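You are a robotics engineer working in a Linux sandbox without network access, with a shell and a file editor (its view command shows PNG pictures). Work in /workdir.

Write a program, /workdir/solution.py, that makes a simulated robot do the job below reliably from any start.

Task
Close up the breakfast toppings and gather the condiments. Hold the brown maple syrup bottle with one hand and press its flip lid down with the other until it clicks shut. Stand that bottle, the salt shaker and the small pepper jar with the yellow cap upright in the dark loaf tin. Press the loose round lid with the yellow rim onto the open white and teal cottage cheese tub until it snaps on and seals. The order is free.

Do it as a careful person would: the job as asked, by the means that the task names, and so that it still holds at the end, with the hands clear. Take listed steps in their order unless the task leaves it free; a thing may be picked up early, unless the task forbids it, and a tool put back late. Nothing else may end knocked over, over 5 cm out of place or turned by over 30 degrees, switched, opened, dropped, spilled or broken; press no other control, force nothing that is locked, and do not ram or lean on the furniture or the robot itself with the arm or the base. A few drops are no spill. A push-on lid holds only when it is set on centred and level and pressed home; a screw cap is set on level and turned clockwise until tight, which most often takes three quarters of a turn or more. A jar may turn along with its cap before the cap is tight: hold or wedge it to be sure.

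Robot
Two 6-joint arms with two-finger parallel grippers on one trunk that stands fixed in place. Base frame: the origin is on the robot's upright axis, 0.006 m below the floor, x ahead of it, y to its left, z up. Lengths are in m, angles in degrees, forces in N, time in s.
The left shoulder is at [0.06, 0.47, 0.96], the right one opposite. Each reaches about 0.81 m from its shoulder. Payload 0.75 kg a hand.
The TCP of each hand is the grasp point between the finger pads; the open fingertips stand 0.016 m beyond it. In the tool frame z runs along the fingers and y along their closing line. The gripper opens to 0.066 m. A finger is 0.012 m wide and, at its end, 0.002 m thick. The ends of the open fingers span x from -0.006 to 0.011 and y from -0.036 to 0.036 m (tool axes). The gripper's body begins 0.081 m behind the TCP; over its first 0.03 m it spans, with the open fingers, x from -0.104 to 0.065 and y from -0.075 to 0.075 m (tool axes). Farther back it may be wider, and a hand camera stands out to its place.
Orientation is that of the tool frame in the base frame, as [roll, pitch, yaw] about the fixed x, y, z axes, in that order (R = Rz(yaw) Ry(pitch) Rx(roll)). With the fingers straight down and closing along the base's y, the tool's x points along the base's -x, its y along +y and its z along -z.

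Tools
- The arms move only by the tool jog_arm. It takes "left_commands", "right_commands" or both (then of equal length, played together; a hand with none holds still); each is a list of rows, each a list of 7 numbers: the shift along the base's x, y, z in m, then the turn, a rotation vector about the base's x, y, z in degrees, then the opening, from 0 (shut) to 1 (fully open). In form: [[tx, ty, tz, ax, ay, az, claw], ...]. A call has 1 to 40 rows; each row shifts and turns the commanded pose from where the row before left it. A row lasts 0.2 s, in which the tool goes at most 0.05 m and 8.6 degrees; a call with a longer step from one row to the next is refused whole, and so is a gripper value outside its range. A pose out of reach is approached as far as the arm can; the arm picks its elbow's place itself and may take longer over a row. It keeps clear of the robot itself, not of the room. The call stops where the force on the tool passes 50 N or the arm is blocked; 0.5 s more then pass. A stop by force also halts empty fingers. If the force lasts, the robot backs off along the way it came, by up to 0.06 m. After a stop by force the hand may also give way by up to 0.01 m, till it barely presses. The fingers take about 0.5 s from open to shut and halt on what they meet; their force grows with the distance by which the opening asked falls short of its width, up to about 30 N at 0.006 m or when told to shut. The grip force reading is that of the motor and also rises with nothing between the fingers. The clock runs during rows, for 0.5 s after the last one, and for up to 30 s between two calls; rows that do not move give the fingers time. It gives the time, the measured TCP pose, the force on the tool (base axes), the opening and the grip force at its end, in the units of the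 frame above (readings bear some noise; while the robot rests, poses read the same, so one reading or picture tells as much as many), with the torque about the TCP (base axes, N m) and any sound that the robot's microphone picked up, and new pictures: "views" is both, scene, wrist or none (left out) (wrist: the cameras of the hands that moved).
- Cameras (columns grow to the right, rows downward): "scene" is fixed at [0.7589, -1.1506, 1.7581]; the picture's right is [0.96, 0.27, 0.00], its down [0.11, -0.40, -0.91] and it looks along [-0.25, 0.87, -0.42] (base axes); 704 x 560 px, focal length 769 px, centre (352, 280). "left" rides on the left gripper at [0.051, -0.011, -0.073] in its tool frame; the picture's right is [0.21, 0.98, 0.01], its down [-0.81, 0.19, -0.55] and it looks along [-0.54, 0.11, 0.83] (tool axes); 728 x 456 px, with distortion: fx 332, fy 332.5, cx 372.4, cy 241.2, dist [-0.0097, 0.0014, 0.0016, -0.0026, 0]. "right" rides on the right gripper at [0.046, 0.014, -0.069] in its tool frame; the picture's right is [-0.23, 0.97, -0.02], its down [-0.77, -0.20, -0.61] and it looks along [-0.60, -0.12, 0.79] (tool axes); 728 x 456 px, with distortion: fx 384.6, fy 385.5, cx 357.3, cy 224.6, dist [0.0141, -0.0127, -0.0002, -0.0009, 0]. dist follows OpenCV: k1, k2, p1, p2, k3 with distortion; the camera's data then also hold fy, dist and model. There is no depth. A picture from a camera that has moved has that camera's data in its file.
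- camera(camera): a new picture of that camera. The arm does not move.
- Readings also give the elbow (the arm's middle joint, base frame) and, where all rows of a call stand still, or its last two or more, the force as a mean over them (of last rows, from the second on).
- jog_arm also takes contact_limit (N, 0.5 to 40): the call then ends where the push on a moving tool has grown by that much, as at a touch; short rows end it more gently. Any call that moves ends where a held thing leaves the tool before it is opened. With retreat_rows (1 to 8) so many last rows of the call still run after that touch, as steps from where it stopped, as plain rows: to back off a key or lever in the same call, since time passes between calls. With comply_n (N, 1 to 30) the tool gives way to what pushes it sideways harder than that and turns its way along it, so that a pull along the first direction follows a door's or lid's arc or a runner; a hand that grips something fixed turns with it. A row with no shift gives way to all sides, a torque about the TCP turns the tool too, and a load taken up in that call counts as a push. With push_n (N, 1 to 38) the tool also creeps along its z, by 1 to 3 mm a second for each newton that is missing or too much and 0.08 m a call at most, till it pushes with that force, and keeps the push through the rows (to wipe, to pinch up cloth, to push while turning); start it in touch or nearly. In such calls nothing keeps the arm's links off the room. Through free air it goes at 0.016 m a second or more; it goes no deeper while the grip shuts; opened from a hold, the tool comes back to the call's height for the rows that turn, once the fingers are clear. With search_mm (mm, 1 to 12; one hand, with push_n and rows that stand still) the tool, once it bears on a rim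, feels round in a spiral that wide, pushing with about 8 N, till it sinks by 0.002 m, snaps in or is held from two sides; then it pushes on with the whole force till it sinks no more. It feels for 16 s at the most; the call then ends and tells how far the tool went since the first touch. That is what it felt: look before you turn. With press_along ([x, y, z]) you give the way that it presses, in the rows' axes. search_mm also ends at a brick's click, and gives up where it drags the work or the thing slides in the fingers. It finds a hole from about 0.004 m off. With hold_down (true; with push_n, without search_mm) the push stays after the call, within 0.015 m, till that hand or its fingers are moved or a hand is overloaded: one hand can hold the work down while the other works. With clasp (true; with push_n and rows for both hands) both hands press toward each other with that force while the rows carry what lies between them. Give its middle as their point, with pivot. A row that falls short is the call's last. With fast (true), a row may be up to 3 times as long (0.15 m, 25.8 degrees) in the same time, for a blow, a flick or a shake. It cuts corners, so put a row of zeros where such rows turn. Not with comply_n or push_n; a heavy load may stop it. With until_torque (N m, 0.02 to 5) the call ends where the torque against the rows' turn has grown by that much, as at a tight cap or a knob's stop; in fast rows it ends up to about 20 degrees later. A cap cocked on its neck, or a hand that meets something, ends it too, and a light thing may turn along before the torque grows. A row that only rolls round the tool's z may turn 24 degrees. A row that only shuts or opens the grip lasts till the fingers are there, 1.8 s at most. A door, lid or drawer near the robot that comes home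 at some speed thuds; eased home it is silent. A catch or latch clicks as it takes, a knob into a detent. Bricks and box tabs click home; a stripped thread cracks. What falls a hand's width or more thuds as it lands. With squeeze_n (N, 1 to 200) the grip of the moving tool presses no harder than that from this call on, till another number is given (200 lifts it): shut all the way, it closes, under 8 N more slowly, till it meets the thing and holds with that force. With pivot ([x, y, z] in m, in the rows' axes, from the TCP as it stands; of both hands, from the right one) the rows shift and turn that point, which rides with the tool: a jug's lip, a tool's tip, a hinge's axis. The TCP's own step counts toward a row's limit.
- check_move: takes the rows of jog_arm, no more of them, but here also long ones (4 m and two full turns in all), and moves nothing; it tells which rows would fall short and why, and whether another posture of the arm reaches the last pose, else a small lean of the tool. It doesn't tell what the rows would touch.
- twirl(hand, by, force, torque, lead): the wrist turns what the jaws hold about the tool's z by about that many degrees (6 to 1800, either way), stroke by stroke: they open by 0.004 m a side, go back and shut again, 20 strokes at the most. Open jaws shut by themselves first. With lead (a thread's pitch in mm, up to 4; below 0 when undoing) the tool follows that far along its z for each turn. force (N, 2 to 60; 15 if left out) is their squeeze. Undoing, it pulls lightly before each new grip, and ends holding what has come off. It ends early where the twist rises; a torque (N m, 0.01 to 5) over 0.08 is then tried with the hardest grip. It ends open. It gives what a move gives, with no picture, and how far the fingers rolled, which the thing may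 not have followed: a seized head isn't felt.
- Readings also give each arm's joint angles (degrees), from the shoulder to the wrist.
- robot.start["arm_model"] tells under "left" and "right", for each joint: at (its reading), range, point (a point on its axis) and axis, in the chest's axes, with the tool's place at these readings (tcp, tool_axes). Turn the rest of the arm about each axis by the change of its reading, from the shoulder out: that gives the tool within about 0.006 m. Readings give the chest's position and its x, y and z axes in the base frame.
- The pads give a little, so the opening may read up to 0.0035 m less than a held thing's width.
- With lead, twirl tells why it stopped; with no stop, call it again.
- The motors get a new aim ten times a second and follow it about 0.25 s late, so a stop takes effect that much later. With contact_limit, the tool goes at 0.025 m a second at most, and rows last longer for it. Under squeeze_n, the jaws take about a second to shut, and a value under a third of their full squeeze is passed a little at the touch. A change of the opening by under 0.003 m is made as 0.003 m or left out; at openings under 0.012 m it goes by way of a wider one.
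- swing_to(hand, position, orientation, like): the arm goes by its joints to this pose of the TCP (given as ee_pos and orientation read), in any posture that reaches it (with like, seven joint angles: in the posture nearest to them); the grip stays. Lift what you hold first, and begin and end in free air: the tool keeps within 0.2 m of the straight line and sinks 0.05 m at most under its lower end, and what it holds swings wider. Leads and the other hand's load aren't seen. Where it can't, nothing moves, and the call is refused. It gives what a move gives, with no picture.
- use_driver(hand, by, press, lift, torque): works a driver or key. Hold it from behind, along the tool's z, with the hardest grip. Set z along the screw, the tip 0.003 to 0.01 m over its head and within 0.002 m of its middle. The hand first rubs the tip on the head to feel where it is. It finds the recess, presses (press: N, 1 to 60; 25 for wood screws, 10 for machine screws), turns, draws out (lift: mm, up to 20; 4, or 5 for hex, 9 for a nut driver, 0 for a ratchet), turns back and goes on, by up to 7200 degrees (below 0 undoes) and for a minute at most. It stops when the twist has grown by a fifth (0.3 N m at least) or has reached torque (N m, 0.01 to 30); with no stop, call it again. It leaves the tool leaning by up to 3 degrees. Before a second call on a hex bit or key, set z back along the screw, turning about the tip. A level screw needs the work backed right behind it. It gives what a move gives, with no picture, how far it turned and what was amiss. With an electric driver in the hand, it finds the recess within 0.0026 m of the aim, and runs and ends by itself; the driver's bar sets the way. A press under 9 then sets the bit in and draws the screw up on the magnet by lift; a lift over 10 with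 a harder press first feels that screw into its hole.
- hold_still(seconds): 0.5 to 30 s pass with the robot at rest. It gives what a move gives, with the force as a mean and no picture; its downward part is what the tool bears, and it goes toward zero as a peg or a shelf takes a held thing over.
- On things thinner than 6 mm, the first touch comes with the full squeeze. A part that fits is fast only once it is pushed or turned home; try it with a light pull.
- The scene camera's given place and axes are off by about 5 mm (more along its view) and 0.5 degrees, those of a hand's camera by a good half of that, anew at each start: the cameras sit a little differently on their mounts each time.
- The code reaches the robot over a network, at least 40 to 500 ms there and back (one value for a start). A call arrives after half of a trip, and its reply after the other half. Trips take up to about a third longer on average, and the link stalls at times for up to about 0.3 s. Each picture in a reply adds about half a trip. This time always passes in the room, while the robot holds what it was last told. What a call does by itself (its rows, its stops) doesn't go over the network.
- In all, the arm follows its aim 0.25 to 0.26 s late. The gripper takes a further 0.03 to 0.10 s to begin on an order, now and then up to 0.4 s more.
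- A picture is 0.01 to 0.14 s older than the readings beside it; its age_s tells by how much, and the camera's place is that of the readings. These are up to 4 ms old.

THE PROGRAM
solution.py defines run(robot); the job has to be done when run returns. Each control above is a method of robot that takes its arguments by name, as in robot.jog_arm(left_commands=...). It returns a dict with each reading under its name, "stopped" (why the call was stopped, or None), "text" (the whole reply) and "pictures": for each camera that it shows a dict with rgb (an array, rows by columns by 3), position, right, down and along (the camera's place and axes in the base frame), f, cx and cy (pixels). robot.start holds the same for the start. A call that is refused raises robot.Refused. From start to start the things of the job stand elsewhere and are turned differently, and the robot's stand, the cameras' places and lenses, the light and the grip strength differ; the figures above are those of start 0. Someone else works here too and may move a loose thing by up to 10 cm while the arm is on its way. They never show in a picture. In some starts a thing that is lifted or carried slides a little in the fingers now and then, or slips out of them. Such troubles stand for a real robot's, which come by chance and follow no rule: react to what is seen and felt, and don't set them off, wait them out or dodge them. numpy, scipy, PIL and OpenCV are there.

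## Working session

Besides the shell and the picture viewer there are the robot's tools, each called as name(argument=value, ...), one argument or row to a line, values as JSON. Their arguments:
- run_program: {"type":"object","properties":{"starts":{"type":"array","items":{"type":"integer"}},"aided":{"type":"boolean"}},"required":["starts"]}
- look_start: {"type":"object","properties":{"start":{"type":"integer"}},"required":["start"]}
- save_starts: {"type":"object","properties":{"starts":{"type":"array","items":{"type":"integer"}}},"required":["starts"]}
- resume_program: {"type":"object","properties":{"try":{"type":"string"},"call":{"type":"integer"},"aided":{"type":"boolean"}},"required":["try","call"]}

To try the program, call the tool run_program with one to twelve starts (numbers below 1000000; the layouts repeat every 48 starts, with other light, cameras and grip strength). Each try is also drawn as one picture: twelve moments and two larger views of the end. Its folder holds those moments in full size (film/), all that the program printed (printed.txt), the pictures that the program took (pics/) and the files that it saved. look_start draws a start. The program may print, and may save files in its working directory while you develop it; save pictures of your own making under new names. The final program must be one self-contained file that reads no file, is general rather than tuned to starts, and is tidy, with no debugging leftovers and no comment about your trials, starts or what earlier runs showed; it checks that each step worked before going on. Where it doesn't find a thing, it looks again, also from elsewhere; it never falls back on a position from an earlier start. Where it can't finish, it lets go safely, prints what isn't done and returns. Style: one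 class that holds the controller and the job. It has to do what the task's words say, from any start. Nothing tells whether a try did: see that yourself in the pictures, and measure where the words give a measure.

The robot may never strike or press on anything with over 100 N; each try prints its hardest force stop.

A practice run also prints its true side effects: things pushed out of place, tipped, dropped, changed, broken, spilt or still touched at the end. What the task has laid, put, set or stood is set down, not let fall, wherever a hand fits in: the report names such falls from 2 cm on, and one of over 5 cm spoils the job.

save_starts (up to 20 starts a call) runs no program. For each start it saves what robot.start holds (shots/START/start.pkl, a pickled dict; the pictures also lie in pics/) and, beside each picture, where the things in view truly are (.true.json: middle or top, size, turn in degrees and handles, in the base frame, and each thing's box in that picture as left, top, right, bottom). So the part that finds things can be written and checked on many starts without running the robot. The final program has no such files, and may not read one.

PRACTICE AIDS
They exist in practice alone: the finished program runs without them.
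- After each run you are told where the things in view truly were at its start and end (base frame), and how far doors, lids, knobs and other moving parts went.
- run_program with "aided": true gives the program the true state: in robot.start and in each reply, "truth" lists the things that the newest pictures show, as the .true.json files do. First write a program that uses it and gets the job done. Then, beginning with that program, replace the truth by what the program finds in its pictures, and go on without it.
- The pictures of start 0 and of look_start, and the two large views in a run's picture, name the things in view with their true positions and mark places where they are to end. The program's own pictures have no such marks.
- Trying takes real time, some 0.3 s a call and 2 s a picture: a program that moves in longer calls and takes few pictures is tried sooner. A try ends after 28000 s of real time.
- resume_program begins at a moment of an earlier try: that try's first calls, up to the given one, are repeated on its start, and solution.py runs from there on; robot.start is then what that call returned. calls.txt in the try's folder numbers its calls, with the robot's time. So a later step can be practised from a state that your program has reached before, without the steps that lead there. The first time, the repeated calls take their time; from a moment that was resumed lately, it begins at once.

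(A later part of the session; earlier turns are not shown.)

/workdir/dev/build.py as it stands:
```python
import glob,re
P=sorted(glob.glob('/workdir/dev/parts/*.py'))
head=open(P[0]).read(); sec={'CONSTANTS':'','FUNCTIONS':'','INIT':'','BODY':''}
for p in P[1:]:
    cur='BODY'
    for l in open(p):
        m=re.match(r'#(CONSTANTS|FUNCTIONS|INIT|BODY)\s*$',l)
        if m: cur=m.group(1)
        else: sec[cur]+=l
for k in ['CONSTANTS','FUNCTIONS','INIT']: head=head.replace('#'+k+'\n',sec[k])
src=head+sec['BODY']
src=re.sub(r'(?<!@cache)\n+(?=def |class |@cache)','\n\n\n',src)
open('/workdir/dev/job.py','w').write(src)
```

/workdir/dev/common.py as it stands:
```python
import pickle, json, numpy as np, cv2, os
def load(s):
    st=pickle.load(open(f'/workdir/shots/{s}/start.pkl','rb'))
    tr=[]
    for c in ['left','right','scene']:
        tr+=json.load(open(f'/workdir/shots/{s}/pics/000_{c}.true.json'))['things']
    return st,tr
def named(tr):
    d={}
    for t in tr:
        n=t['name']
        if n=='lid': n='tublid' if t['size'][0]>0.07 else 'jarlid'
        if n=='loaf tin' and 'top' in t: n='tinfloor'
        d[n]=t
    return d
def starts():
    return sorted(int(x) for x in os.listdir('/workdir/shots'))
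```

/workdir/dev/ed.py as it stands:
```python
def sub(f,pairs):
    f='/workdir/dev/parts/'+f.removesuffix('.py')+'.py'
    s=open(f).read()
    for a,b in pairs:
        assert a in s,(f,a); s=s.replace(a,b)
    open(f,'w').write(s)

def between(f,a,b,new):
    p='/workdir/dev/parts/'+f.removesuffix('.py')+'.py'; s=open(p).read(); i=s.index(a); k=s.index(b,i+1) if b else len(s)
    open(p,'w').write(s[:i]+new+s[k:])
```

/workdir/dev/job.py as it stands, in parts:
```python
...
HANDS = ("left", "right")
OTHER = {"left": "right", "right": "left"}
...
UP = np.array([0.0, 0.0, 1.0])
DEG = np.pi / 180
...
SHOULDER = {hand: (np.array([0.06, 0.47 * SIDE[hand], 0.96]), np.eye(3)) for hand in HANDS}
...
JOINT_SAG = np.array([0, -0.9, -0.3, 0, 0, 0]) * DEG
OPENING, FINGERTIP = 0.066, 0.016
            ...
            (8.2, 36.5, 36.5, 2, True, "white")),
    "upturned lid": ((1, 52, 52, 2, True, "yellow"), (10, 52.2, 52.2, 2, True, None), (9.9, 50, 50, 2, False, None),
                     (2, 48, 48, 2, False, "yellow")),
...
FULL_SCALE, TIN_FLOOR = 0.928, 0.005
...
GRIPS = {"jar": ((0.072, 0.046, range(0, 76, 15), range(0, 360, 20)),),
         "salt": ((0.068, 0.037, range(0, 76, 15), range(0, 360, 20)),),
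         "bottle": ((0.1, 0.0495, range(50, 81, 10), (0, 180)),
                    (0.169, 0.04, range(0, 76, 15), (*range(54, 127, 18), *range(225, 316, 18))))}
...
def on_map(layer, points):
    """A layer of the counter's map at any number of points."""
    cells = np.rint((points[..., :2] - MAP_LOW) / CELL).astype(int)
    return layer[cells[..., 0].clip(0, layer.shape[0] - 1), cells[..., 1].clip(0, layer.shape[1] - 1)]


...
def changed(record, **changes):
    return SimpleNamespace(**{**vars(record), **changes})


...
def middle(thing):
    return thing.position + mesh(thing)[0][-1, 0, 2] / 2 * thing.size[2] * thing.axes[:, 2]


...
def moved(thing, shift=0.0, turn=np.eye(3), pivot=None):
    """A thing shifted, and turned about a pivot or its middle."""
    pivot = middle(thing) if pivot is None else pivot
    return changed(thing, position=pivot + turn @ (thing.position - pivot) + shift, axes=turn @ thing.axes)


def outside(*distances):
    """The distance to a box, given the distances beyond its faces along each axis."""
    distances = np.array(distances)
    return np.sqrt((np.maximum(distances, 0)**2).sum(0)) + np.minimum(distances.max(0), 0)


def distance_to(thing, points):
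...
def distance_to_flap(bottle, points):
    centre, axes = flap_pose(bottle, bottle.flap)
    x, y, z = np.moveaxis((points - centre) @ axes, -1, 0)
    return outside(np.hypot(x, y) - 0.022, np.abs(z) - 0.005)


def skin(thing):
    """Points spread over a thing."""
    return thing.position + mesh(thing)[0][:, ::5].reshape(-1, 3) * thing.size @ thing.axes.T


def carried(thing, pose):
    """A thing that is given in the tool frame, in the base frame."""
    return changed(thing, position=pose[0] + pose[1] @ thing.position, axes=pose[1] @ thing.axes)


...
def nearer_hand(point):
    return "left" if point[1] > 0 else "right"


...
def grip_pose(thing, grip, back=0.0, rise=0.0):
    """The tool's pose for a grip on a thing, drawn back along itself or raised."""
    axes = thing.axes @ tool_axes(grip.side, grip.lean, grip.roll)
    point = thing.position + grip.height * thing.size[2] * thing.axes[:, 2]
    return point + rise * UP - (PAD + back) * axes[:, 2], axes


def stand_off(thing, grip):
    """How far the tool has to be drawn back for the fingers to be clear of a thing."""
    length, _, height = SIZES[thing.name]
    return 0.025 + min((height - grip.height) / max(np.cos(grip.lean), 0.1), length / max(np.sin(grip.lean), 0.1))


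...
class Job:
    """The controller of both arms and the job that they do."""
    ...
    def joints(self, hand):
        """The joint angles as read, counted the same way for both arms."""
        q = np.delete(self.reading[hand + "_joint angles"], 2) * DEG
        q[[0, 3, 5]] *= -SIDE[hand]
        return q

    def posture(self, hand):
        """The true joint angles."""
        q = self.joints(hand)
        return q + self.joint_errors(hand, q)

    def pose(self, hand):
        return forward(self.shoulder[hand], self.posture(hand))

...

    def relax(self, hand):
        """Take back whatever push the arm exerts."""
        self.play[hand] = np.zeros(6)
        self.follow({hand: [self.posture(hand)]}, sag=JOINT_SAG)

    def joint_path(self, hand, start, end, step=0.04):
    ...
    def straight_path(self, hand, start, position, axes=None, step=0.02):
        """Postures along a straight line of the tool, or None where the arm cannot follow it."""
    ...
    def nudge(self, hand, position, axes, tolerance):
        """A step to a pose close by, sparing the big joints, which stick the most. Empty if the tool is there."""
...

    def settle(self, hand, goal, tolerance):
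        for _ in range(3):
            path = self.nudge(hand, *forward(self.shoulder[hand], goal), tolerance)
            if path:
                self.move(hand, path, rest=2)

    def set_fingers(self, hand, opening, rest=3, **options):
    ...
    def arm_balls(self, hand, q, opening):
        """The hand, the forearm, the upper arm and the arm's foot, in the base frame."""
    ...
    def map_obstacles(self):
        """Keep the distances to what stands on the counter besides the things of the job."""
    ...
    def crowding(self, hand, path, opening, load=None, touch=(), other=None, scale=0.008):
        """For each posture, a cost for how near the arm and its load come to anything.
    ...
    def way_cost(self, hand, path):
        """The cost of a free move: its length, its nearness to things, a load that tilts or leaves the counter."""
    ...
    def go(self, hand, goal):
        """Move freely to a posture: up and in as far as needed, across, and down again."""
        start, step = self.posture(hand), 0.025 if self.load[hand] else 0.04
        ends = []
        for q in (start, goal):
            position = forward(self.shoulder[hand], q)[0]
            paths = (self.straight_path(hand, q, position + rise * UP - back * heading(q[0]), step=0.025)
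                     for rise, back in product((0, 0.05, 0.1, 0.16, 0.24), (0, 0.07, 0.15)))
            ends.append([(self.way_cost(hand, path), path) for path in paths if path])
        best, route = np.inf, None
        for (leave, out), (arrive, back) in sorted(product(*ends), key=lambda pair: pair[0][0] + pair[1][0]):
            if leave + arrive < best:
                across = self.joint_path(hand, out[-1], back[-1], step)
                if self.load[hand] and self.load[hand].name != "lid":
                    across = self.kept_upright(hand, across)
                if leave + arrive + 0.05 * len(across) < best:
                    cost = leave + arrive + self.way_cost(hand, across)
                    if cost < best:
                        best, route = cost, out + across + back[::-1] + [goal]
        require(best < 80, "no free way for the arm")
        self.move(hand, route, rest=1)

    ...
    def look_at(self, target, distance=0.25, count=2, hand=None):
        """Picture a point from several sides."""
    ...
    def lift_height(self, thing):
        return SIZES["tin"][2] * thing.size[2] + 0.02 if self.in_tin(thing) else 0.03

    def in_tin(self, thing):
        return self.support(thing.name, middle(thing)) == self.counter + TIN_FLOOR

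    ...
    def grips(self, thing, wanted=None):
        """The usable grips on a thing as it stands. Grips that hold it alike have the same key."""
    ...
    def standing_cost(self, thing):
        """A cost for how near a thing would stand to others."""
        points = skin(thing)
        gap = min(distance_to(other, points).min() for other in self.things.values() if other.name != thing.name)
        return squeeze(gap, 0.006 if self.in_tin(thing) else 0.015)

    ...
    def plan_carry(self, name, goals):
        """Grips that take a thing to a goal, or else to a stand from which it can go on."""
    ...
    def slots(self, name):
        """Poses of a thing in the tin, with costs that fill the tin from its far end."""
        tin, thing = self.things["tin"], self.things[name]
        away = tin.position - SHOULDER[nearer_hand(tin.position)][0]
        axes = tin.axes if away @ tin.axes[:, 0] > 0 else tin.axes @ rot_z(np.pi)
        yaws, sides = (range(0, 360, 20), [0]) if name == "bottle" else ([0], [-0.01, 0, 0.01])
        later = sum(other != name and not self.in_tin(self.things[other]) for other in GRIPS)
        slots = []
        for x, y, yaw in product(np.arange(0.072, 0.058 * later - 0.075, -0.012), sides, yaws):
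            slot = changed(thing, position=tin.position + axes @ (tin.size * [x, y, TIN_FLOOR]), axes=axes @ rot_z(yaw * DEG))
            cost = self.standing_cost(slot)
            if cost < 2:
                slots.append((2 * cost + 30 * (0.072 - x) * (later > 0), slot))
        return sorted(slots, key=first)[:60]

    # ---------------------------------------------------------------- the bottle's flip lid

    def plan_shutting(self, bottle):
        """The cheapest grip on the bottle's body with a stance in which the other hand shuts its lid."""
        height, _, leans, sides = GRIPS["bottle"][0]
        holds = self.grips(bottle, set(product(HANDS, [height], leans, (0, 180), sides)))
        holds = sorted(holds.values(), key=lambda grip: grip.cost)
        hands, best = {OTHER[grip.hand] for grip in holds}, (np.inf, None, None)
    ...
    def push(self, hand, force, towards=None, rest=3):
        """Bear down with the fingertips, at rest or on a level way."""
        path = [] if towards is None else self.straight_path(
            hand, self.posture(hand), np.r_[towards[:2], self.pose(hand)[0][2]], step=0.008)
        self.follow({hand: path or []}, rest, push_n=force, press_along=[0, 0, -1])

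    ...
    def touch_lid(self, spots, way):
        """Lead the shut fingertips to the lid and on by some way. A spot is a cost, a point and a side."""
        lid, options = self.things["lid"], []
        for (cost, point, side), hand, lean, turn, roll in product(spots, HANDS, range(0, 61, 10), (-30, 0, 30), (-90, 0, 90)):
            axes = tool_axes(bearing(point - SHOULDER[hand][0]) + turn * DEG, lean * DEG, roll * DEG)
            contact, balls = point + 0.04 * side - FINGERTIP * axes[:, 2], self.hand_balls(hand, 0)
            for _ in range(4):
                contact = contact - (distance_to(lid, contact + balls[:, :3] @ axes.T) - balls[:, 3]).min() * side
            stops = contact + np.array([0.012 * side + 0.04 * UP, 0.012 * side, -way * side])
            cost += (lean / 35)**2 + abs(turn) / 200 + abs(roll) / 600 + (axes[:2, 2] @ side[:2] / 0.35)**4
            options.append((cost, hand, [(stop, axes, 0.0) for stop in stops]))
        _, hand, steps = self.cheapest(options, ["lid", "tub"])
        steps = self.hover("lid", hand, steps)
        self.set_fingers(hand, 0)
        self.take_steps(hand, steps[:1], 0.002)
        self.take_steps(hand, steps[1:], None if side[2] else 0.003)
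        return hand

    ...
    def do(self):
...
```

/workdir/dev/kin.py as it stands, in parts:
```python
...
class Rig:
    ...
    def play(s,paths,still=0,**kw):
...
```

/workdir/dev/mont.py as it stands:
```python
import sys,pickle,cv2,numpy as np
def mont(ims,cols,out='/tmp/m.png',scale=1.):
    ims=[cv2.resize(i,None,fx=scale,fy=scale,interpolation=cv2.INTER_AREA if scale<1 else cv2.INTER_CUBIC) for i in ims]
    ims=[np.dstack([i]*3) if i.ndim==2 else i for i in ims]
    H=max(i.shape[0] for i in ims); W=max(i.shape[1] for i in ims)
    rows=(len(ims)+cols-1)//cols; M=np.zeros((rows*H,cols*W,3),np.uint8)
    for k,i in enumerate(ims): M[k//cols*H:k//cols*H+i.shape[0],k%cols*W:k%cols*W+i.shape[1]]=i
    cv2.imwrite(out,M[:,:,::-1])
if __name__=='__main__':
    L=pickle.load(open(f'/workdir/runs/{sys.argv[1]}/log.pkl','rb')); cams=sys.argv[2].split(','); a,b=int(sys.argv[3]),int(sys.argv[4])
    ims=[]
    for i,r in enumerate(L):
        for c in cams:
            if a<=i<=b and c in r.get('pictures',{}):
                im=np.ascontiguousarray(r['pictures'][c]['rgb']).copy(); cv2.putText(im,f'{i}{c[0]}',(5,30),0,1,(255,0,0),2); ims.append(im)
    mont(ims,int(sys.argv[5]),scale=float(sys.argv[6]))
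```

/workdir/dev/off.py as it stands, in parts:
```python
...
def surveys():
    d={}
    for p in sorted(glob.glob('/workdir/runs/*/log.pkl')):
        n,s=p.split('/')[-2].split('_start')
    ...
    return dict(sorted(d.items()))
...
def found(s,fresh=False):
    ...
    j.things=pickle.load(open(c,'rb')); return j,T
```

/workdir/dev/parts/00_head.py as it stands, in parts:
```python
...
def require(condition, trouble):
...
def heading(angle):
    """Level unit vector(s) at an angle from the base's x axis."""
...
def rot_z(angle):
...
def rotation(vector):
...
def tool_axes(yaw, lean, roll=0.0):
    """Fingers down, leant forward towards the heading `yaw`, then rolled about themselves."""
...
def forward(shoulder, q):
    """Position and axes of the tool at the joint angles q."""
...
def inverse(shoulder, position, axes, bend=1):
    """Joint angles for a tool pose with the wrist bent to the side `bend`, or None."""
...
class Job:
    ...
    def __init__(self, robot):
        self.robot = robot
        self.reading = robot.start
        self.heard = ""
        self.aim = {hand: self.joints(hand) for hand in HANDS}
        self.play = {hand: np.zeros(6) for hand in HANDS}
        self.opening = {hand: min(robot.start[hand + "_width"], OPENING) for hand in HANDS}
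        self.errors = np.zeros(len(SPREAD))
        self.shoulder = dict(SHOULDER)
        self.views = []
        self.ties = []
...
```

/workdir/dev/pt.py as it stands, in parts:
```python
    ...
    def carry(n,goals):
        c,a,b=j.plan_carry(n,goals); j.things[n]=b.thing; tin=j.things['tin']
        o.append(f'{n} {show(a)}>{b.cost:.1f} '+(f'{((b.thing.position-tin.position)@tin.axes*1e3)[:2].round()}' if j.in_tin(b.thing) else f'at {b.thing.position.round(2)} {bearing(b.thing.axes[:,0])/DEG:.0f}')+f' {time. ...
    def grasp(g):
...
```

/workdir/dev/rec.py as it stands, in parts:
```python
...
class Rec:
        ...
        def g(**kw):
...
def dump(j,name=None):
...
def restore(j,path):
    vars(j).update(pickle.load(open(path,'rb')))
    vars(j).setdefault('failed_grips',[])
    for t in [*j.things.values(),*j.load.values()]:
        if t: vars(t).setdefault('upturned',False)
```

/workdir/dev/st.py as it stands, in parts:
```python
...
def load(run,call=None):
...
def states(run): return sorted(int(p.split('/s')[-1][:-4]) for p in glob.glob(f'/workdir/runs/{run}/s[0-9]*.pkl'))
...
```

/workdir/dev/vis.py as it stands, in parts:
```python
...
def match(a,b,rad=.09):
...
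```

```bash
cd /workdir/dev; export OMP_NUM_THREADS=1 OPENBLAS_NUM_THREADS=1; python - <<'EOF'
from st import *
j=load('060_start15',107); h='right'
_,pick,place=j.plan_carry('bottle',j.slots('bottle'))
goal=pick.path[-1]; print(j.posture(h)/DEG,goal/DEG); j.opening[h]=OPENING
print(j.posture('left')/DEG, j.things['bottle'].position)
for q in (j.posture(h),goal):
    p=forward(j.shoulder[h],q)[0]
    for rise,back in product((0,.05,.1,.16,.24),(0,.07,.15)):
        path=j.straight_path(h,q,p+rise*UP-back*heading(q[0]),step=.025)
        print(rise,back,path and (round(j.way_cost(h,path),1),(path[-1]/DEG).round()),end=' ; ')
    print()
j=load('060_start8',states('060_start8')[0])
t=j.things['salt']; picks=j.grips(t); print('picks',sorted((round(g.cost,1),k) for k,g in picks.items())[:8])
sl=j.slots('salt'); print(len(sl))
for c,s in sl[::3]: print(round(c,1),s.position,sorted((round(g.cost,1),k) for k,g in j.grips(s).items())[:4])
EOF
```

```text
PLAN bottle 1.1 r h0.169 l45 r0 c0.1 q[52. 18. 70.  3. 47. -3.] -> r h0.169 l45 r0 c0.1 q[  4.   8.  84. -30.  54.  46.] [ 0.5798 -0.5176  0.9258]
[ 78.0464  28.8004  77.2395 -73.6396  73.0749 -78.6712] [52.0651 12.2613 72.8847  2.8152 50.0522 -3.5313]
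[ -0.6669 -20.8602  64.6689   1.0595 122.314   -4.6567] [0.4157 0.0074 0.9208]
0 0 (0.4, array([ 78.,  29.,  77., -74.,  73., -79.])) ; 0 0.07 (1.0, array([ 78.,  16.,  98., -76.,  71., -71.])) ; 0 0.15 (1.1, array([ 78.,   3., 117., -78.,  70., -65.])) ; 0.05 0 (0.6, array([ 78.,  27.,  71., -71.,  76., -87.])) ; 0.05 0.07 (0.8, array([ 78.,  13.,  92., -73.,  73., -80.])) ; 0.05 0.15 (1.0, array([ 78.,  -1., 111., -75.,  72., -75.])) ; 0.1 0 (0.8, array([ 78.,  26.,  62., -69.,  79., -96.])) ; 0.1 0.07 (0.8, array([ 78.,  11.,  85., -71.,  76., -89.])) ; 0.1 0.15 (1.0, array([ 78.,  -4., 104., -72.,  75., -85.])) ; 0.16 0 (0.9, array([  78.,   28.,   47.,  -67.,   83., -108.])) ; 0.16 0.07 (0.9, array([  78.,   11.,   73.,  -69.,   80., -100.])) ; 0.16 0.15 (1.0, array([ 78.,  -5.,  93., -69.,  78., -96.])) ; 0.24 0 None ; 0.24 0.07 (1.1, array([  78.,   16.,   51.,  -67.,   87., -116.])) ; 0.24 0.15 (1.2, array([  78.,   -2.,   75.,  -67.,   84., -111.])) ; 
0 0 (0.6, array([52., 12., 73.,  3., 50., -4.])) ; 0 0.07 (0.4, array([52., -2., 91.,  3., 46., -4.])) ; 0 0.15 (0.6, array([ 52., -17., 106.,   3.,  46.,  -4.])) ; 0.05 0 (0.5, array([52., 14., 60.,  3., 61., -3.])) ; 0.05 0.07 (0.4, array([52., -1., 80.,  3., 56., -3.])) ; 0.05 0.15 (0.6, array([ 52., -16.,  96.,   3.,  55.,  -3.])) ; 0.1 0 (0.6, array([52., 20., 41.,  2., 74., -2.])) ; 0.1 0.07 (0.4, array([52.,  2., 66.,  2., 66., -3.])) ; 0.1 0.15 (0.6, array([ 52., -13.,  84.,   2.,  65.,  -3.])) ; 0.16 0 None ; 0.16 0.07 (0.6, array([52., 10., 42.,  2., 82., -2.])) ; 0.16 0.15 (0.6, array([52., -8., 65.,  2., 78., -2.])) ; 0.24 0 None ; 0.24 0.07 None ; 0.24 0.15 None ; 
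picks [(0.1, ('left', 0.068, 45, 0, 0)), (0.1, ('left', 0.068, 45, 180, 0)), (0.1, ('right', 0.068, 30, 0, 0)), (0.1, ('right', 0.068, 30, 180, 0)), (0.1, ('right', 0.068, 45, 0, 0)), (0.1, ('right', 0.068, 45, 180, 0)), (0.2, ('left', 0.068, 30, 0, 0)), (0.2, ('left', 0.068, 60, 0, 0))]
9
0.2 [0.7344 0.1075 0.9268] []
0.4 [0.7233 0.1118 0.9268] []
0.8 [0.7121 0.116  0.9268] []
```

```bash
cd /workdir; python - <<'EOF'
import re,glob,numpy as np,collections
S=collections.defaultdict(list)
for f in sorted(glob.glob('runs/05[3-9]_*/dev.txt')+glob.glob('runs/060_*/dev.txt')):
    rows=[m for m in (re.match(r'\s+#(\d+) \S+ (\S+) [lr]\d+ \[([^\]]*)\]',l) for l in open(f)) if m]
    i=0
    while i<len(rows):
        if rows[i][2].endswith('settle'):
            k=i
            while k+1<len(rows) and rows[k+1][2].endswith('settle'): k+=1
            d=(np.array(eval(rows[k][3]))-eval(rows[i-1][3]))*1e3
            S[rows[i-1][2]].append((round(float(np.linalg.norm(d)),1),f[5:16],rows[i][1],d.round().tolist())); i=k
        i+=1
for k,v in S.items():
    v.sort(); print(k,len(v),np.percentile([a[0] for a in v],[50,90,99]).round(1),v[-2:])
EOF
```

```text
pick_up/grasp/line 126 [2.8 4.5 7.6] [(7.7, '060_start5/', '27', [2.0, 0.0, -7.0]), (7.9, '053_start26', '28', [-0.0, 1.0, -8.0])]
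carry/set_down/line 95 [ 5.6 10.  12.3] [(12.2, '057_start24', '38', [1.0, 4.0, -11.0]), (13.2, '053_start26', '36', [1.0, -3.0, 13.0])]
shut_bottle/grasp/line 36 [2.6 3.6 5.4] [(4.0, '053_start37', '70', [-3.0, 0.0, 2.0]), (6.2, '058_start9/', '134', [4.0, -1.0, 5.0])]
shut_bottle/press/line 21 [16.3 29.2 31.4] [(30.0, '053_start37', '90', [5.0, 1.0, 30.0]), (31.7, '057_start24', '135', [-2.0, 1.0, 32.0])]
touch_lid/take_steps/line 38 [ 4.2  7.8 34.5] [(20.3, '060_start17', '176', [-2.0, 1.0, 20.0]), (42.8, '060_start17', '172', [-8.0, 0.0, -42.0])]
seal_tub/press/line 19 [18.1 30.7 32.8] [(30.8, '058_start4/', '182', [4.0, 2.0, 31.0]), (33.3, '060_start15', '197', [3.0, 1.0, 33.0])]
touch_down/take_steps/line 22 [ 4.6  6.9 10.9] [(7.2, '058_start4/', '119', [0.0, 1.0, -7.0]), (11.9, '053_start37', '171', [-12.0, -2.0, 2.0])]
pinch_lid/take_steps/line 33 [2.9 6.3 9.5] [(8.9, '058_start9/', '200', [2.0, 5.0, -7.0]), (9.8, '053_start37', '190', [-7.0, 3.0, -6.0])]
lower_lid/take_steps/line 85 [3.1 5.3 6.9] [(6.9, '060_start6/', '174', [2.0, -1.0, -7.0]), (7.0, '060_start15', '178', [-1.0, 2.0, -7.0])]
attempt/set_down/line 3 [3.4 5.5 5.9] [(3.4, '057_start39', '41', [0.0, 2.0, -3.0]), (6.0, '058_start27', '144', [0.0, 0.0, -6.0])]
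```

```bash
cd /workdir/dev; export OMP_NUM_THREADS=1 OPENBLAS_NUM_THREADS=1; cat >> st.py <<'EOF'
def why(j,hand,q,opening,load=None,touch=()):
    "nearest gaps by obstacle"
    balls=j.arm_balls(hand,q,opening)[:-4]
    if load: balls=np.vstack([balls,np.pad(skin(carried(load,forward(j.shoulder[hand],q))),((0,0),(0,1)))])
    p,r=balls[:,:3],balls[:,3]; x,y,z=p.T
    g={n:distance_to(t,p) for n,t in j.things.items()}
    if 'bottle' in j.things and j.things['bottle'].flap>.5: g['flap']=distance_to_flap(j.things['bottle'],p)
    g['counter']=outside(j.edge-p@j.inward,z-j.counter); g['platform']=outside(x-PLATFORM_FRONT,np.abs(y)-PLATFORM_SIDE,z-PLATFORM_TOP)
    g['clutter']=np.min([outside(on_map(l,p),z-j.counter-h) for h,l in j.clutter_gaps.items()],0)
    for n in touch:
        if n in g: g[n][:2*len(FINGER)]=1
    return sorted((round(float((v-r).min()*1e3)),n,int((v-r).argmin())) for n,v in g.items())[:3]
EOF
python - <<'EOF'
from st import *
j=load('060_start8',states('060_start8')[0])
sl=j.slots('salt')
for c,s in (sl[0],sl[-2]):
  print(s.position,j.shoulder['left'][0])
  for hgt,lean,side in product((.068,.076),(45,52,60,68,75),(320,330,340)):
    g=SimpleNamespace(hand='left',height=hgt,width=.037,thing=s,side=side*DEG,lean=lean*DEG,roll=0)
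    offs=((0,j.lift_height(s)),(0,0),(stand_off(s,g)/2,0),(stand_off(s,g),0))
    qs=[inverse(j.shoulder['left'],*grip_pose(s,g,*o)) for o in offs]
    if qs[1] is not None and side==330: print(hgt,lean,side,[None if q is None else round(q[2]/DEG) for q in qs],why(j,'left',qs[1],.055))
j=load('060_start15',107); h='right'
_,pick,place=j.plan_carry('bottle',j.slots('bottle'))
home=inverse(SHOULDER['left'], SHOULDER['left'][0] + [0.22, 0, 0.27], tool_axes(0, 10 * DEG)); print(home/DEG, j.robot.truth.keys())
print([x['range'] for x in j.L[0]['arm_model']['left']['joints']] if 'joints' in j.L[0]['arm_model']['left'] else j.L[0]['arm_model']['left'])
EOF
```

```text
[0.7344 0.1075 0.9268] [0.06   0.4701 0.9587]
0.068 75 330 [None, 35, 49, 58] [(-8, 'tin', 17), (34, 'jar', 67), (35, 'counter', 42)]
0.076 75 330 [None, 34, 48, 58] [(0, 'tin', 17), (35, 'jar', 67), (43, 'counter', 42)]
[0.7157 0.1253 0.9268] [0.06   0.4701 0.9587]
0.068 60 330 [None, 31, 44, 52] [(-4, 'tin', 42), (42, 'jar', 67), (61, 'counter', 42)]
0.068 68 330 [None, 45, 55, 62] [(-6, 'tin', 42), (47, 'counter', 42), (51, 'jar', 66)]
0.068 75 330 [34, 51, 61, 68] [(-9, 'tin', 14), (35, 'counter', 42), (49, 'jar', 66)]
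0.076 60 330 [None, 29, 42, 51] [(0, 'tin', 42), (41, 'jar', 67), (69, 'counter', 42)]
0.076 68 330 [None, 43, 54, 61] [(-4, 'tin', 42), (52, 'jar', 66), (55, 'counter', 42)]
0.076 75 330 [32, 51, 60, 68] [(-5, 'tin', 42), (43, 'counter', 42), (51, 'jar', 66)]
PLAN bottle 1.1 r h0.169 l45 r0 c0.1 q[52. 18. 70.  3. 47. -3.] -> r h0.169 l45 r0 c0.1 q[  4.   8.  84. -30.  54.  46.] [ 0.5798 -0.5176  0.9258]
[  0.     -23.2255  79.2861   0.     113.9394   0.    ] dict_keys(['maple flavor bottle', 'maple flavor bottle flip lid', 'tinfloor', 'spice jar', 'salt shaker', 'dairy tub', 'jarlid', 'tublid', 'loaf tin', 'rolling pin', 'flour ramekin', 'island middle drawer', 'biscuit ring', 'plastic measuring cup', 'glass batter bowl', 'cereal bowl', 'island left drawer'])
{'at': [0.2, -19.38, 0.0, 91.01, -0.15, 108.86, 0.06], 'range': [[-175.0, 175.0], [-104.0, 70.0], [0.0, 0.0], [2.0, 178.0], [-175.0, 175.0], [-105.0, 126.0], [-175.0, 175.0]], 'point': [[0.06, 0.47, -0.0481], [0.06, 0.47, 0.0], [0.06, 0.47, 0.0], [0.0166, 0.4701, 0.3028], [0.2064, 0.4695, 0.3658], [0.3013, 0.4692, 0.3973], [0.3004, 0.4694, 0.2926]], 'axis': [[0.0, 0.0, -1.0], [0.0034, 1.0, 0.0], [0.0, 0.0, 0.0], [0.0034, 1.0, 0.0], [-0.949, 0.0033, -0.3153], [0.0026, 1.0, 0.0024], [0.0084, -0.0025, 1.0]], 'slides': [False, False, False, False, False, False, False], 'tcp': [0.2997, 0.4697, 0.1976], 'tool_axes': [[-1.0, 0.0008, 0.0076], [0.0008, 1.0, 0.0025], [-0.0076, 0.0025, -1.0]]}
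```

```bash
cd /workdir; grep -B6 -A3 "seal_tub/press/line" runs/060_start15/dev.txt | grep -v TRUE | cut -c1-150;  grep -B5 -A3 "shut_bottle/press/line" runs/060_start15/dev.txt | grep -v TRUE | cut -c1-150; cd dev; export OMP_NUM_THREADS=1 OPENBLAS_NUM_THREADS=1; python - <<'EOF'
from st import *
for run in ('060_start15','060_start17','060_start6'):
  for c in states(run):
    j=load(run,c); print(run,c,*[((j.aim[h]-j.joints(h)-j.play[h])/DEG).round(1) for h in HANDS])
j=load('060_start15'); print(j.L[195]['text'])
EOF
```

```text
  #190 496.3 touch_lid/take_steps/line r7 [0.5787, -0.6876, 1.07] F[21.4, -10.8, 8.5] w0.0 19.6  
  #191 497.4 touch_lid/take_steps/line r2 [0.5778, -0.6879, 1.0578] F[21.8, -9.9, 10.1] w0.0 19.4  
  #192 501.9 seal_tub/press/push r18 [0.5773, -0.6881, 1.057] F[14.0, -6.7, 21.2] w0.0 19.1  
  #193 506.2 seal_tub/press/push r18 [0.5767, -0.6884, 1.055] F[8.7, -4.6, 33.3] w0.0 19.5  ['heard: snap']
  #194 509.4 seal_tub/press/push r12 [0.5765, -0.6882, 1.0555] F[6.3, -2.9, 27.0] w0.0 19.4  
  #195 513.7 seal_tub/press/push r18 [0.5762, -0.688, 1.0561] F[-9.0, 3.4, 5.7] w0.0 19.6  
  #196 515.5 seal_tub/press/line r5 [0.5742, -0.6862, 1.0593] F[-19.9, 8.9, -9.0] w0.0 19.7  
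  #197 516.8 press/line/settle r3 [0.5748, -0.6844, 1.0807] F[-8.0, 3.8, -10.2] w0.0 19.6  
  #198 518.2 press/line/settle r3 [0.5769, -0.6852, 1.0925] F[-5.2, 1.9, -9.9] w0.0 19.5  
STATE at call 198 cpu 76
  #98 276.3 shut_bottle/press/push l18 [0.4096, -0.0048, 1.1388] F[13.2, -12.9, 27.1] w0.0 21.7  
  #99 280.7 shut_bottle/press/push l18 [0.4093, -0.004, 1.1369] F[17.4, -16.6, 40.2] w0.0 22.0  ['heard: click']
  #100 283.8 shut_bottle/press/push l12 [0.4093, -0.0037, 1.1368] F[17.6, -15.7, 42.9] w0.0 21.4  
  #101 288.2 shut_bottle/press/push l18 [0.4083, -0.0035, 1.1373] F[-11.7, 14.4, 2.1] w0.0 21.2  
  #102 289.9 shut_bottle/press/line l5 [0.4045, 0.0012, 1.1442] F[-18.3, 21.5, -16.7] w0.0 20.9  
  #103 291.3 press/line/settle l3 [0.4076, -0.0039, 1.152] F[-2.6, 2.3, -10.8] w0.0 21.4  
  #104 292.7 press/line/settle l3 [0.4038, -0.001, 1.1733] F[11.8, -10.6, 4.0] w0.0 21.1  
  #105 297.3 shut_bottle/park/go l19 [0.2682, 0.462, 1.2854] F[9.5, 1.4, 16.9] w0.0 21.4  
060_start15 21 [-1.2  0.  -0.   1.   0.1 -0.9] [-0.4 -0.7  0.6  0.5 -1.1 -0.4]
060_start15 40 [ 0.3 -0.2 -0.7 -0.3  0.1  0.3] [-0.1 -0.6 -0.5  0.7  0.6 -0.8]
060_start15 61 [ 0.3 -0.2 -0.7 -0.3  0.1  0.3] [ 0.2 -1.1  0.2 -0.9 -0.4  0.3]
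060_start15 80 [ 0.3 -0.2 -0.7 -0.3  0.1  0.3] [-0.4 -0.3 -1.   0.8  0.7 -0.1]
060_start15 107 [  0.9   5.4 -11.8  -0.6   6.5   0.1] [ 0.3 -1.3  0.  -0.8  0.3  1. ]
060_start15 109 [ 0.2  3.5 -9.6 -0.2  5.6 -0.1] [ 0.  -0.9 -0.3 -1.  -0.   0.6]
060_start15 114 [ 0.1  1.1 -9.3 -1.1  5.3  3.7] [-0.4 -0.3  0.6  0.5 -0.   0.1]
060_start15 136 [  0.1   4.2 -10.1  -0.6   6.2  -0.3] [-0.  -0.7  0.5  1.  -0.2 -1.2]
060_start15 149 [  0.1   4.2 -10.1  -0.6   6.2  -0.3] [ 0.3 -1.7 -0.3 -0.4  0.4  0.5]
060_start15 180 [  0.3   4.2 -10.1  -0.7   6.2  -0.2] [ 0.3 -1.1  0.4  0.3  0.1  0.2]
060_start15 198 [  0.3   4.2 -10.1  -0.7   6.2  -0.2] [  0.    0.4 -12.7  -0.3   9.3   1.1]
060_start15 204 [  0.3   4.2 -10.1  -0.7   6.2  -0.2] [-0.1  0.  -8.7  1.6  2.   7.4]
060_start15 211 [  0.3   4.2 -10.1  -0.7   6.2  -0.2] [  0.8   4.5 -12.   -0.3   7.8   1.4]
060_start17 21 [-2.9 -0.8  1.4  1.9 -0.8 -2.1] [-1.  -1.   1.1  1.2 -1.2 -0.7]
060_start17 43 [-0.  -1.4  1.9 -1.4 -1.3  1.5] [-0.1  0.   0.3 -0.1  0.1 -0.5]
060_start17 66 [-0.1 -0.1 -0.6 -1.1 -0.2  0.2] [-0.1  0.   0.3 -0.1  0.1 -0.5]
060_start17 90 [-1.6  0.5 -4.5  0.9  2.8 -1.4] [-0.3 -1.8  0.8  3.6 -1.  -3.7]
060_start17 110 [-0.  -1.  -1.3 -1.4 -0.2 -0.2] [-0.6 -0.2  0.5 -0.1  0.3 -0.6]
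060_start17 124 [-1.9  1.9 -4.2  1.1  2.6 -1.5] [ 0.2 -1.8 -0.5 -1.   0.9 -0.8]
060_start17 160 [-1.7  1.9 -4.2  0.9  2.6 -1.5] [ 0.2 -1.3  0.4 -0.8 -0.4  0. ]
060_start17 179 [ -0.5   3.1 -11.3   0.8   6.5  -0.8] [-1.2 -0.3  1.2  0.7 -0.3 -1.4]
060_start17 188 [-2.1  0.5 -4.9  1.1  2.6 -1.5] [ 0.1 -0.9  1.   0.3 -1.4 -1.2]
060_start17 198 [-2.1  0.5 -4.9  1.1  2.6 -1.5] [ 0.1 -1.6  1.8  1.4 -2.9 -1.7]
060_start6 21 [-1.2 -0.2  0.7  0.8 -0.4 -1. ] [-0.6 -0.9  0.9  0.7 -1.4 -0.3]
060_start6 41 [ 0.1 -1.6  1.3 -1.  -0.9  0.9] [-0.2  0.2 -0.1  0.2  0.1 -0.5]
060_start6 63 [ 0.5 -1.3  0.4 -1.  -0.8  0.8] [-0.2  0.2 -0.1  0.2  0.1 -0.5]
060_start6 84 [ 0.2 -1.2  0.3 -0.4 -0.5 -0. ] [-0.2  0.2 -0.2  0.2  0.1 -0.5]
060_start6 107 [-0.1 -1.7  0.6  0.9  0.1 -0.8] [-1.   2.2 -5.9  0.3  3.9 -0.7]
060_start6 127 [ 0.5 -0.6 -0.3 -0.9  0.3  0.4] [-1.   2.2 -5.9  0.3  3.9 -0.7]
060_start6 142 [ 0.5  0.3 -0.1  0.2  0.1  0.6] [ 0.2 -2.8 -2.7 -1.4  2.5 -3.3]
060_start6 178 [ 0.5  0.3 -0.1  0.2  0.1  0.6] [ 0.1 -1.2  0.5 -0.  -0.  -0.3]
060_start6 193 [ 0.5  0.3 -0.1  0.1  0.1  0.6] [-0.2 -0.7 -0.7 -0.2  0.7 -0.9]
060_start6 215 [ 0.5  0.3 -0.1  0.1  0.1  0.6] [ -0.2   1.1 -10.6  -0.4   8.7   0.4]
060_start6 221 [ 0.5  0.3 -0.1  0.1  0.1  0.6] [ -0.2   3.1 -15.2   1.1  10.1  -2.9]
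060_start6 229 [ 0.7 -0.7  0.6  0.4  0.2  1. ] [ -0.4   5.7 -14.1   0.6   8.8  -0.1]
time_s: 513.7
left_ee_pos: [0.2724, 0.4585, 1.2393]
left_orientation: [-176.5, 14.8, 179.6]
left_contact_force: [0.3, -0.5, 1.4]
left_mean force: [0.51, -0.79, 0.66]
left_moment: [0.02, -0.1, 0.04]
left_width: 0.0659
left_grasp_force: 0.0
left_joint angles: [-0.3, -26.5, 0.0, 80.3, 3.9, 111.5, 0.7]
left_elbow: [-0.0199, 0.47, 1.255]
right_ee_pos: [0.5762, -0.688, 1.0561]
right_orientation: [173.1, 32.1, 149.4]
right_contact_force: [-9.0, 3.4, 5.7]
right_mean force: [-5.73, 2.81, 10.47]
right_moment: [-0.43, -0.56, 0.0]
right_width: 0.0
right_grasp_force: 19.6
right_joint angles: [-24.1, 18.8, 0.0, 71.3, 4.1, 57.4, 3.2]
right_elbow: [0.2, -0.5329, 1.225]
right joints allow a turn about the tool's z of: [170.0, -170.0]
chest position: [-0.0002, 0.0003, 0.9602]
chest axes: [[1.0, 0.0, 0.0001], [0.0, 1.0, -0.0003], [-0.0001, 0.0003, 1.0]]
```

```bash
cd /workdir/dev; wc -l pl.py play.py play2.py off.py pt.py tight.py; cat pl.py; ls ../shots | head -60 | tr '\n' ' '
```

```text
   9 pl.py
  19 play.py
  28 play2.py
  38 off.py
  19 pt.py
  16 tight.py
 129 total
from off import *
cv2.setNumThreads(1)
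for s in map(int,sys.argv[1:]):
    j,T=found(s); j.map_obstacles(); o=[f'{s}']
    for n in ('salt','jar','bottle'):
        j.things[n].flap=0; j.things[n]=j.plan_carry(n,j.slots(n))[2].thing
    t=time.time(); c,h,spot,st=j.plan_pinch(); tub=j.things['tub']; lid=j.things['lid']
    sl=j.plan_slide(lid,spot.position) if h else None
    print(s,round(c,1),h,h and (spot.position-lid.position).round(3),h and (round(st[0]/DEG),st[1],round(st[2]/DEG)),'lay',h and round(j.plan_laying(spot,h,st[2])[0],1),'slide',h and (round(sl[0],1),sl[1],round(np.arccos(-sl[2][0][1][2,2])/DEG)),'d tub',round(np.linalg.norm(tub.position-lid.position),3),round(time.time()-t),flush=True)
0 1 10 11 12 13 14 15 16 17 18 19 2 20 21 22 23 24 25 26 27 28 29 3 30 31 32 33 34 35 36 37 38 39 4 40 41 42 43 44 45 46 47 48 49 5 50 51 6 7 8 9 96 97 
```

```bash
cd /workdir/dev; cat off.py tight.py
```

```text
"offline: rebuild a job from the survey of a recorded run"
import glob,os,pickle,time,sys
from job import *
from kin import named
from mont import mont
np.set_printoptions(precision=4,suppress=True,linewidth=200)
def surveys():
    d={}
    for p in sorted(glob.glob('/workdir/runs/*/log.pkl')):
        n,s=p.split('/')[-2].split('_start')
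        if 18<=int(n)<=21 and 'survey' in open(p.replace('log.pkl','dev.txt')).read(3000): d.setdefault(int(s),p)
    return dict(sorted(d.items()))
def rebuild(s,fresh=False):
    p=surveys()[s] if isinstance(s,int) else f'/workdir/runs/{s}/log.pkl'
    L=pickle.load(open(p,'rb')); j=Job(SimpleNamespace(start=L[0])); T={}
    for r in L[:22]:
        j.reading=r; T.update(named(r.get('truth') or []))
        j.views+=[j.make_view(*item) for item in r.get("pictures",{}).items()]
    c=p.replace('log.pkl','cal.npy')
    if fresh or not os.path.exists(c): j.calibrate_anew(); np.save(c,j.errors)
    else:
        j.errors=np.load(c)
        for v in j.views: v.position,v.axes=j.camera_pose(v,j.errors)
        j.shoulder={h:j.true_shoulder(h,j.errors) for h in HANDS}
    for v in j.views: v.free=j.free_range(v)
    c=p.replace("log.pkl","map.pkl")
    if fresh or not os.path.exists(c): j.map_counter(); pickle.dump((j.grey,j.clutter,j.inward,j.edge),open(c,"wb"))
    j.grey,j.clutter,j.inward,j.edge=pickle.load(open(c,"rb"))
    return j,T
if __name__=='__main__':
    for s in [int(a) for a in sys.argv[1:]] or surveys():
        t=time.time(); j,T=rebuild(s,True)
        n={c:sum(c in(a.camera,b.camera) for a,b,*_ in j.ties) for c in UNKNOWNS}
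        print(s,'dz %.1f'%((j.counter-T['dairy tub']['foot_top_z'][0])*1e3),n,(j.errors[:6]/DEG).round(1),(j.errors[20:26]/DEG).round(1),'%.0fs'%(time.time()-t),flush=True)
def found(s,fresh=False):
    j,T=rebuild(s); c=surveys()[s].replace('log.pkl','things.pkl')
    if fresh or not os.path.exists(c): j.find_things(); pickle.dump(j.things,open(c,'wb'))
    j.things=pickle.load(open(c,'rb')); return j,T
from vis import *
from common import load
from mont import mont
ims=[]
for s in range(48):
    st,tr=load(s); c=Cam(st['pictures']['scene']); T=named(tr)
    z=T['dairy tub']['foot_top_z'][0]
    if z>.815: continue
    t=np.array(T['dairy tub']['centre']); l=T.get('tublid',{})
    print(s,z,'tub',t[:2],[round(float(np.hypot(t[0]-.06,t[1]-y)),2) for y in(.47,-.47)],'lid',l.get('centre'),l.get('size'))
    im=np.ascontiguousarray(c.top(z,.1,.62,-.9,.6,.0035)[::-1,::-1])
    for x,col in((.18,(255,0,0)),(.25,(0,255,0))):
        im[int((.62-x)/.0035),::4]=col
    cv2.putText(im,f'{s} {z}',(5,20),0,.6,(255,0,255),2)
    ims.append(im)
mont(ims,3)
```

```bash
cd /workdir/dev && python - <<'EOF'
from ed import *
sub('00_head',[('''        self.play = {hand: np.zeros(6) for hand in HANDS}
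''','''        self.play = {hand: np.zeros(6) for hand in HANDS}
        self.crept = set()
''')])
sub('10_motion',[('''    def settle(self, hand, goal, tolerance):
        for _ in range(3):
            path = self.nudge(hand, *forward(self.shoulder[hand], goal), tolerance)
''','''    def settle(self, hand, goal, tolerance):
        position, axes = forward(self.shoulder[hand], goal)
        for _ in range(3):
            require(np.linalg.norm(position - self.pose(hand)[0]) < 0.01 + 5 * tolerance, "the hand is held back")
            path = self.nudge(hand, position, axes, tolerance)
'''),
('''        self.play[hand] = np.zeros(6)
        self.follow({hand: [self.posture(hand)]}, sag=JOINT_SAG)
''','''        self.recover_aim(hand)
        self.play[hand] = np.zeros(6)
        self.follow({hand: [self.posture(hand)]}, sag=JOINT_SAG)
'''),
('''    def relax(self, hand):
''','''    def recover_aim(self, hand):
        """Estimate the arm's aim anew, if it has crept during a push."""
        if hand in self.crept:
            self.crept.remove(hand)
            self.aim[hand] = self.joints(hand) + JOINT_SAG + self.play[hand]

    def relax(self, hand):
''')])
sub('70_flap',[('''        self.follow({hand: path or []}, rest, push_n''','''        self.crept.add(hand)
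        self.follow({hand: path or []}, rest, push_n''')])
sub('50_plan',[('''        start, step = self.posture(hand), 0.025''','''        self.recover_aim(hand)
        start, step = self.posture(hand), 0.025'''),
('''            paths = (self.straight_path(hand, q, position + rise * UP - back * heading(q[0]), step=0.025)
                     for rise, back in product((0, 0.05, 0.1, 0.16, 0.24), (0, 0.07, 0.15)))
            ends.append([(self.way_cost(hand, path), path) for path in paths if path])
''','''            paths = (self.straight_path(hand, q, position + rise * UP - back * heading(q[0]), step=0.025)
                     for rise, back in product((0, 0.05, 0.1, 0.16, 0.24), (0, 0.07, 0.15)) if rise or back)
            ends.append([(self.way_cost(hand, path), path) for path in ([q], *paths) if path])
''')])
sub('80_lid',[('''            stops = contact + np.array([0.012 * side + 0.04 * UP, 0.012 * side, -way * side])
''','''            above = (0.05 + OPENING / 2 * abs(axes[2, 1])) * UP
            stops = contact + np.array([0.012 * side + above, 0.012 * side, -way * side])
''')])
between('60_carry','''        """Poses of a thing in the tin, with costs''',None,'''        """Poses of a thing in the tin, with costs that fill the tin from its far end.

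        That end may also be left free for the bottle, which can be set down from farther off.
        """
        tin, thing = self.things["tin"], self.things[name]
        away = tin.position - SHOULDER[nearer_hand(tin.position)][0]
        axes = tin.axes if away @ tin.axes[:, 0] > 0 else tin.axes @ rot_z(np.pi)
        yaws, sides = (range(0, 360, 20), [0]) if name == "bottle" else ([0], [-0.01, 0, 0.01])
        later = [other for other in GRIPS if other != name and not self.in_tin(self.things[other])]
        gaps = np.arange(0, 0.147 - 0.058 * len(later), 0.012)
        places = [(30 * gap * bool(later), 0.072 - gap) for gap in gaps]
        if "bottle" in later:
            places += [(2 + 30 * gap * (len(later) > 1), 0.01 - gap) for gap in gaps]
        slots = []
        for (own, x), y, yaw in product(places, sides, yaws):
            slot = changed(thing, position=tin.position + axes @ (tin.size * [x, y, TIN_FLOOR]), axes=axes @ rot_z(yaw * DEG))
            cost = self.standing_cost(slot)
            if cost < 2:
                slots.append((own + 2 * cost, slot))
        return sorted(slots, key=first)[:60]
''')
EOF
python build.py; cat > dry.py <<'EOF'
"offline: dry run of the whole plan on recorded surveys"
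import os
os.environ['OMP_NUM_THREADS']=os.environ['OPENBLAS_NUM_THREADS']='1'
from off import *
import off
class Stop(BaseException): pass
class D(Job):
    def posture(s,h): return s.q[h].copy()
    def follow(s,paths,rest=0,sag=None,**o):
        for h,p in paths.items():
            if len(p): s.q[h]=np.array(p[-1])
            s.reading[h+'_width']=max(s.opening[h],s.w if s.w else 0)
        return True
    w=0
    def grasp(s,g):
        s.w=g.width; super().grasp(g); s.w=0
    def confirm(s,n,h): return s.things[n]
    def check_load(s,h): pass
    def take_pictures(s,*a,**k): return [0]
    def locate(s,n,h=None):
        s.doubts.discard(n); t=s.things[n]
        if len(s.look_at(middle(t),.24,2,h))<2: s.out.append('FEWVIEWS')
        s.things[n]=moved(t,np.r_[s.random.normal(size=2)*.002,0])
    def review(s): s.look_at(middle(s.things['tin']),.28,3)
    def press(s,h,sound): s.heard+=sound; return super().press(h,sound)
    def pinch_lid(s,*a): s.w=.006; super().pinch_lid(*a); s.w=0
    def inspect_lid(s):
        l=s.things['lid']; s.look_at(l.position,.2,3); s.n+=1
        if s.n==1: s.things['lid']=moved(l,0,rotation(.08*heading(s.random.uniform(0,6.3))))
        else: s.things['lid']=changed(l,axes=np.eye(3))
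        return s.things['lid']
    def go(s,h,goal):
        mv=s.move
        def m(h,route,**k):
            c=s.crowding(h,np.array(route),max(s.opening[h],s.reading[h+'_width']),s.load[h],other=s.balls(OTHER[h]),scale=.012)
            if c[1:-2].max(initial=0)>max(4.1,c[0],c[-1]): s.out.append(f'go!{c.max():.1f}')
            mv(h,route,**k)
        s.move=m
        try: super().go(h,goal)
        finally: del s.move
    def plan_carry(s,n,g):
        r=super().plan_carry(n,g); t=r[2].thing; tin=s.things['tin']
        s.out.append(f"{n[0]}{r[1].hand[0]}{r[0]:.1f}"+(f"@{(t.position-tin.position)@tin.axes[:,0]*1e3:.0f}" if s.in_tin(t) else 'P' if t.position[0]<.18 else 'S')); return r
    def shut_bottle(s):
        c=s.plan_shutting(s.things['bottle'])[0]; super().shut_bottle()
        if not s.things['bottle'].flap: s.out.append(f'shut{c:.1f}')
    def plan_pinch(s,l):
        r=super().plan_pinch(l)
        if l is s.things['lid']: s.out.append(f'pinch{r[0]:.1f}')
        return r
    def slide_lid(s,g): s.out.append('slide%.0f'%(1e3*np.linalg.norm(g.position-s.things['lid'].position))); super().slide_lid(g)
    def clasp_lid(s,*a): s.out.append('CLASP'+('P' if a[1].position[0]<.2 else '')); super().clasp_lid(*a)
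    def attempt(s,step,*a):
        try: step(*a)
        except RuntimeError as e:
            s.out.append(f'TROUBLE({getattr(step,"func",step).__name__}: {e})'); raise Stop
        return True
def start(k,seed=0):
    c=f'/tmp/dry{k}.pkl'
    if not os.path.exists(c):
        j,T=found(k); j.map_obstacles(); j.views=[]; j.ties=[]; j.robot=None; j.reading={k:v for k,v in j.reading.items() if k!='pictures'}
        for t in j.things.values(): vars(t).setdefault('upturned',False)
        pickle.dump(vars(j),open(c,'wb'))
    j=D.__new__(D); vars(j).update(pickle.load(open(c,'rb'))); j.q={h:Job.posture(j,h) for h in HANDS}; j.out=[]; j.n=0; j.take_stock=lambda:None
    j.random=np.random.default_rng(seed); return j
def dry(j):
    import io,contextlib
    t=time.time()
    try:
        with contextlib.redirect_stdout(io.StringIO()) as f: j.do()
        if 'All' not in f.getvalue(): j.out.append(f.getvalue())
    except Stop: pass
    return ' '.join(j.out)+f' {time.time()-t:.0f}s'
if __name__=='__main__':
    for k in [int(a) for a in sys.argv[1:]] or surveys(): print(k,dry(start(k)),flush=True)
EOF
python -c "
import off; print(list(off.surveys()))"; timeout 560 python dry.py 8 15 17 19
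```

```text
[0, 3, 6, 9, 12, 13, 22, 30, 33, 36, 37, 46]Traceback (most recent call last):
  File "/workdir/dev/dry.py", line 75, in <module>
    for k in [int(a) for a in sys.argv[1:]] or surveys(): print(k,dry(start(k)),flush=True)
                                                                      ~~~~~^^^
  File "/workdir/dev/dry.py", line 61, in start
    j,T=found(k); j.map_obstacles(); j.views=[]; j.ties=[]; j.robot=None; j.reading={k:v for k,v in j.reading.items() if k!='pictures'}
        ~~~~~^^^
  File "/workdir/dev/off.py", line 36, in found
    j,T=rebuild(s); c=surveys()[s].replace('log.pkl','things.pkl')
        ~~~~~~~^^^
  File "/workdir/dev/off.py", line 14, in rebuild
    p=surveys()[s] if isinstance(s,int) else f'/workdir/runs/{s}/log.pkl'
      ~~~~~~~~~^^^
KeyError: 8
```

```bash
cd /workdir/dev && python - <<'EOF'
s=open('dry.py').read()
a=s.index('def start('); b=s.index('def dry(')
s=s[:a]+'''def surveys():
    d={}
    for p in sorted(glob.glob('/workdir/runs/*/dev.txt')):
        n,k=p.split('/')[-2].split('_start'); t=open(p).read()
        if int(n)>=34 and 'FOUND salt' in t and os.path.exists(p.replace('dev.txt','log.pkl')):
            d[int(k)%48]=(p[:-7],int(t.split('FOUND salt')[1].split('STATE at call ')[1].split()[0]))
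    return dict(sorted(d.items()))
def start(k,seed=0):
    d,c=surveys()[k]; L=pickle.load(open(d+'log.pkl','rb')); j=D(SimpleNamespace(start=L[0]))
    vars(j).update(pickle.load(open(f'{d}s{c}.pkl','rb'))); j.reading=L[c]
    for t in j.things.values(): vars(t).setdefault('upturned',False)
    j.q={h:Job.posture(j,h) for h in HANDS}; j.out=[]; j.n=0; j.take_stock=lambda:None
    j.random=np.random.default_rng(seed); return j
'''+s[b:]
open('dry.py','w').write(s)
s=open('rec.py').read().replace("    for t in [*j.things","    vars(j).setdefault('crept',set(('left','right')))\n    for t in [*j.things"); open('rec.py','w').write(s)
EOF
python -c "
import dry; print(list(dry.surveys()))"; timeout 560 python dry.py 8 15 17
```

```text
[0, 1, 2, 3, 4, 5, 6, 7, 8, 9, 10, 11, 12, 13, 14, 15, 16, 17, 22, 24, 26, 27, 32, 37, 39]
8 sl6.0@-10 jl3.1@62 bl4.5S TROUBLE(shut_bottle: no free way for the arm) 14s
15 sr1.6@72 jr2.5@-26 br4.6S TROUBLE(shut_bottle: a move is out of reach) 9s
17 sl1.0@69 jl2.6@-48 shut2.4 bl1.1@12 pinch2.5 slide111 pinch0.1 7s
```

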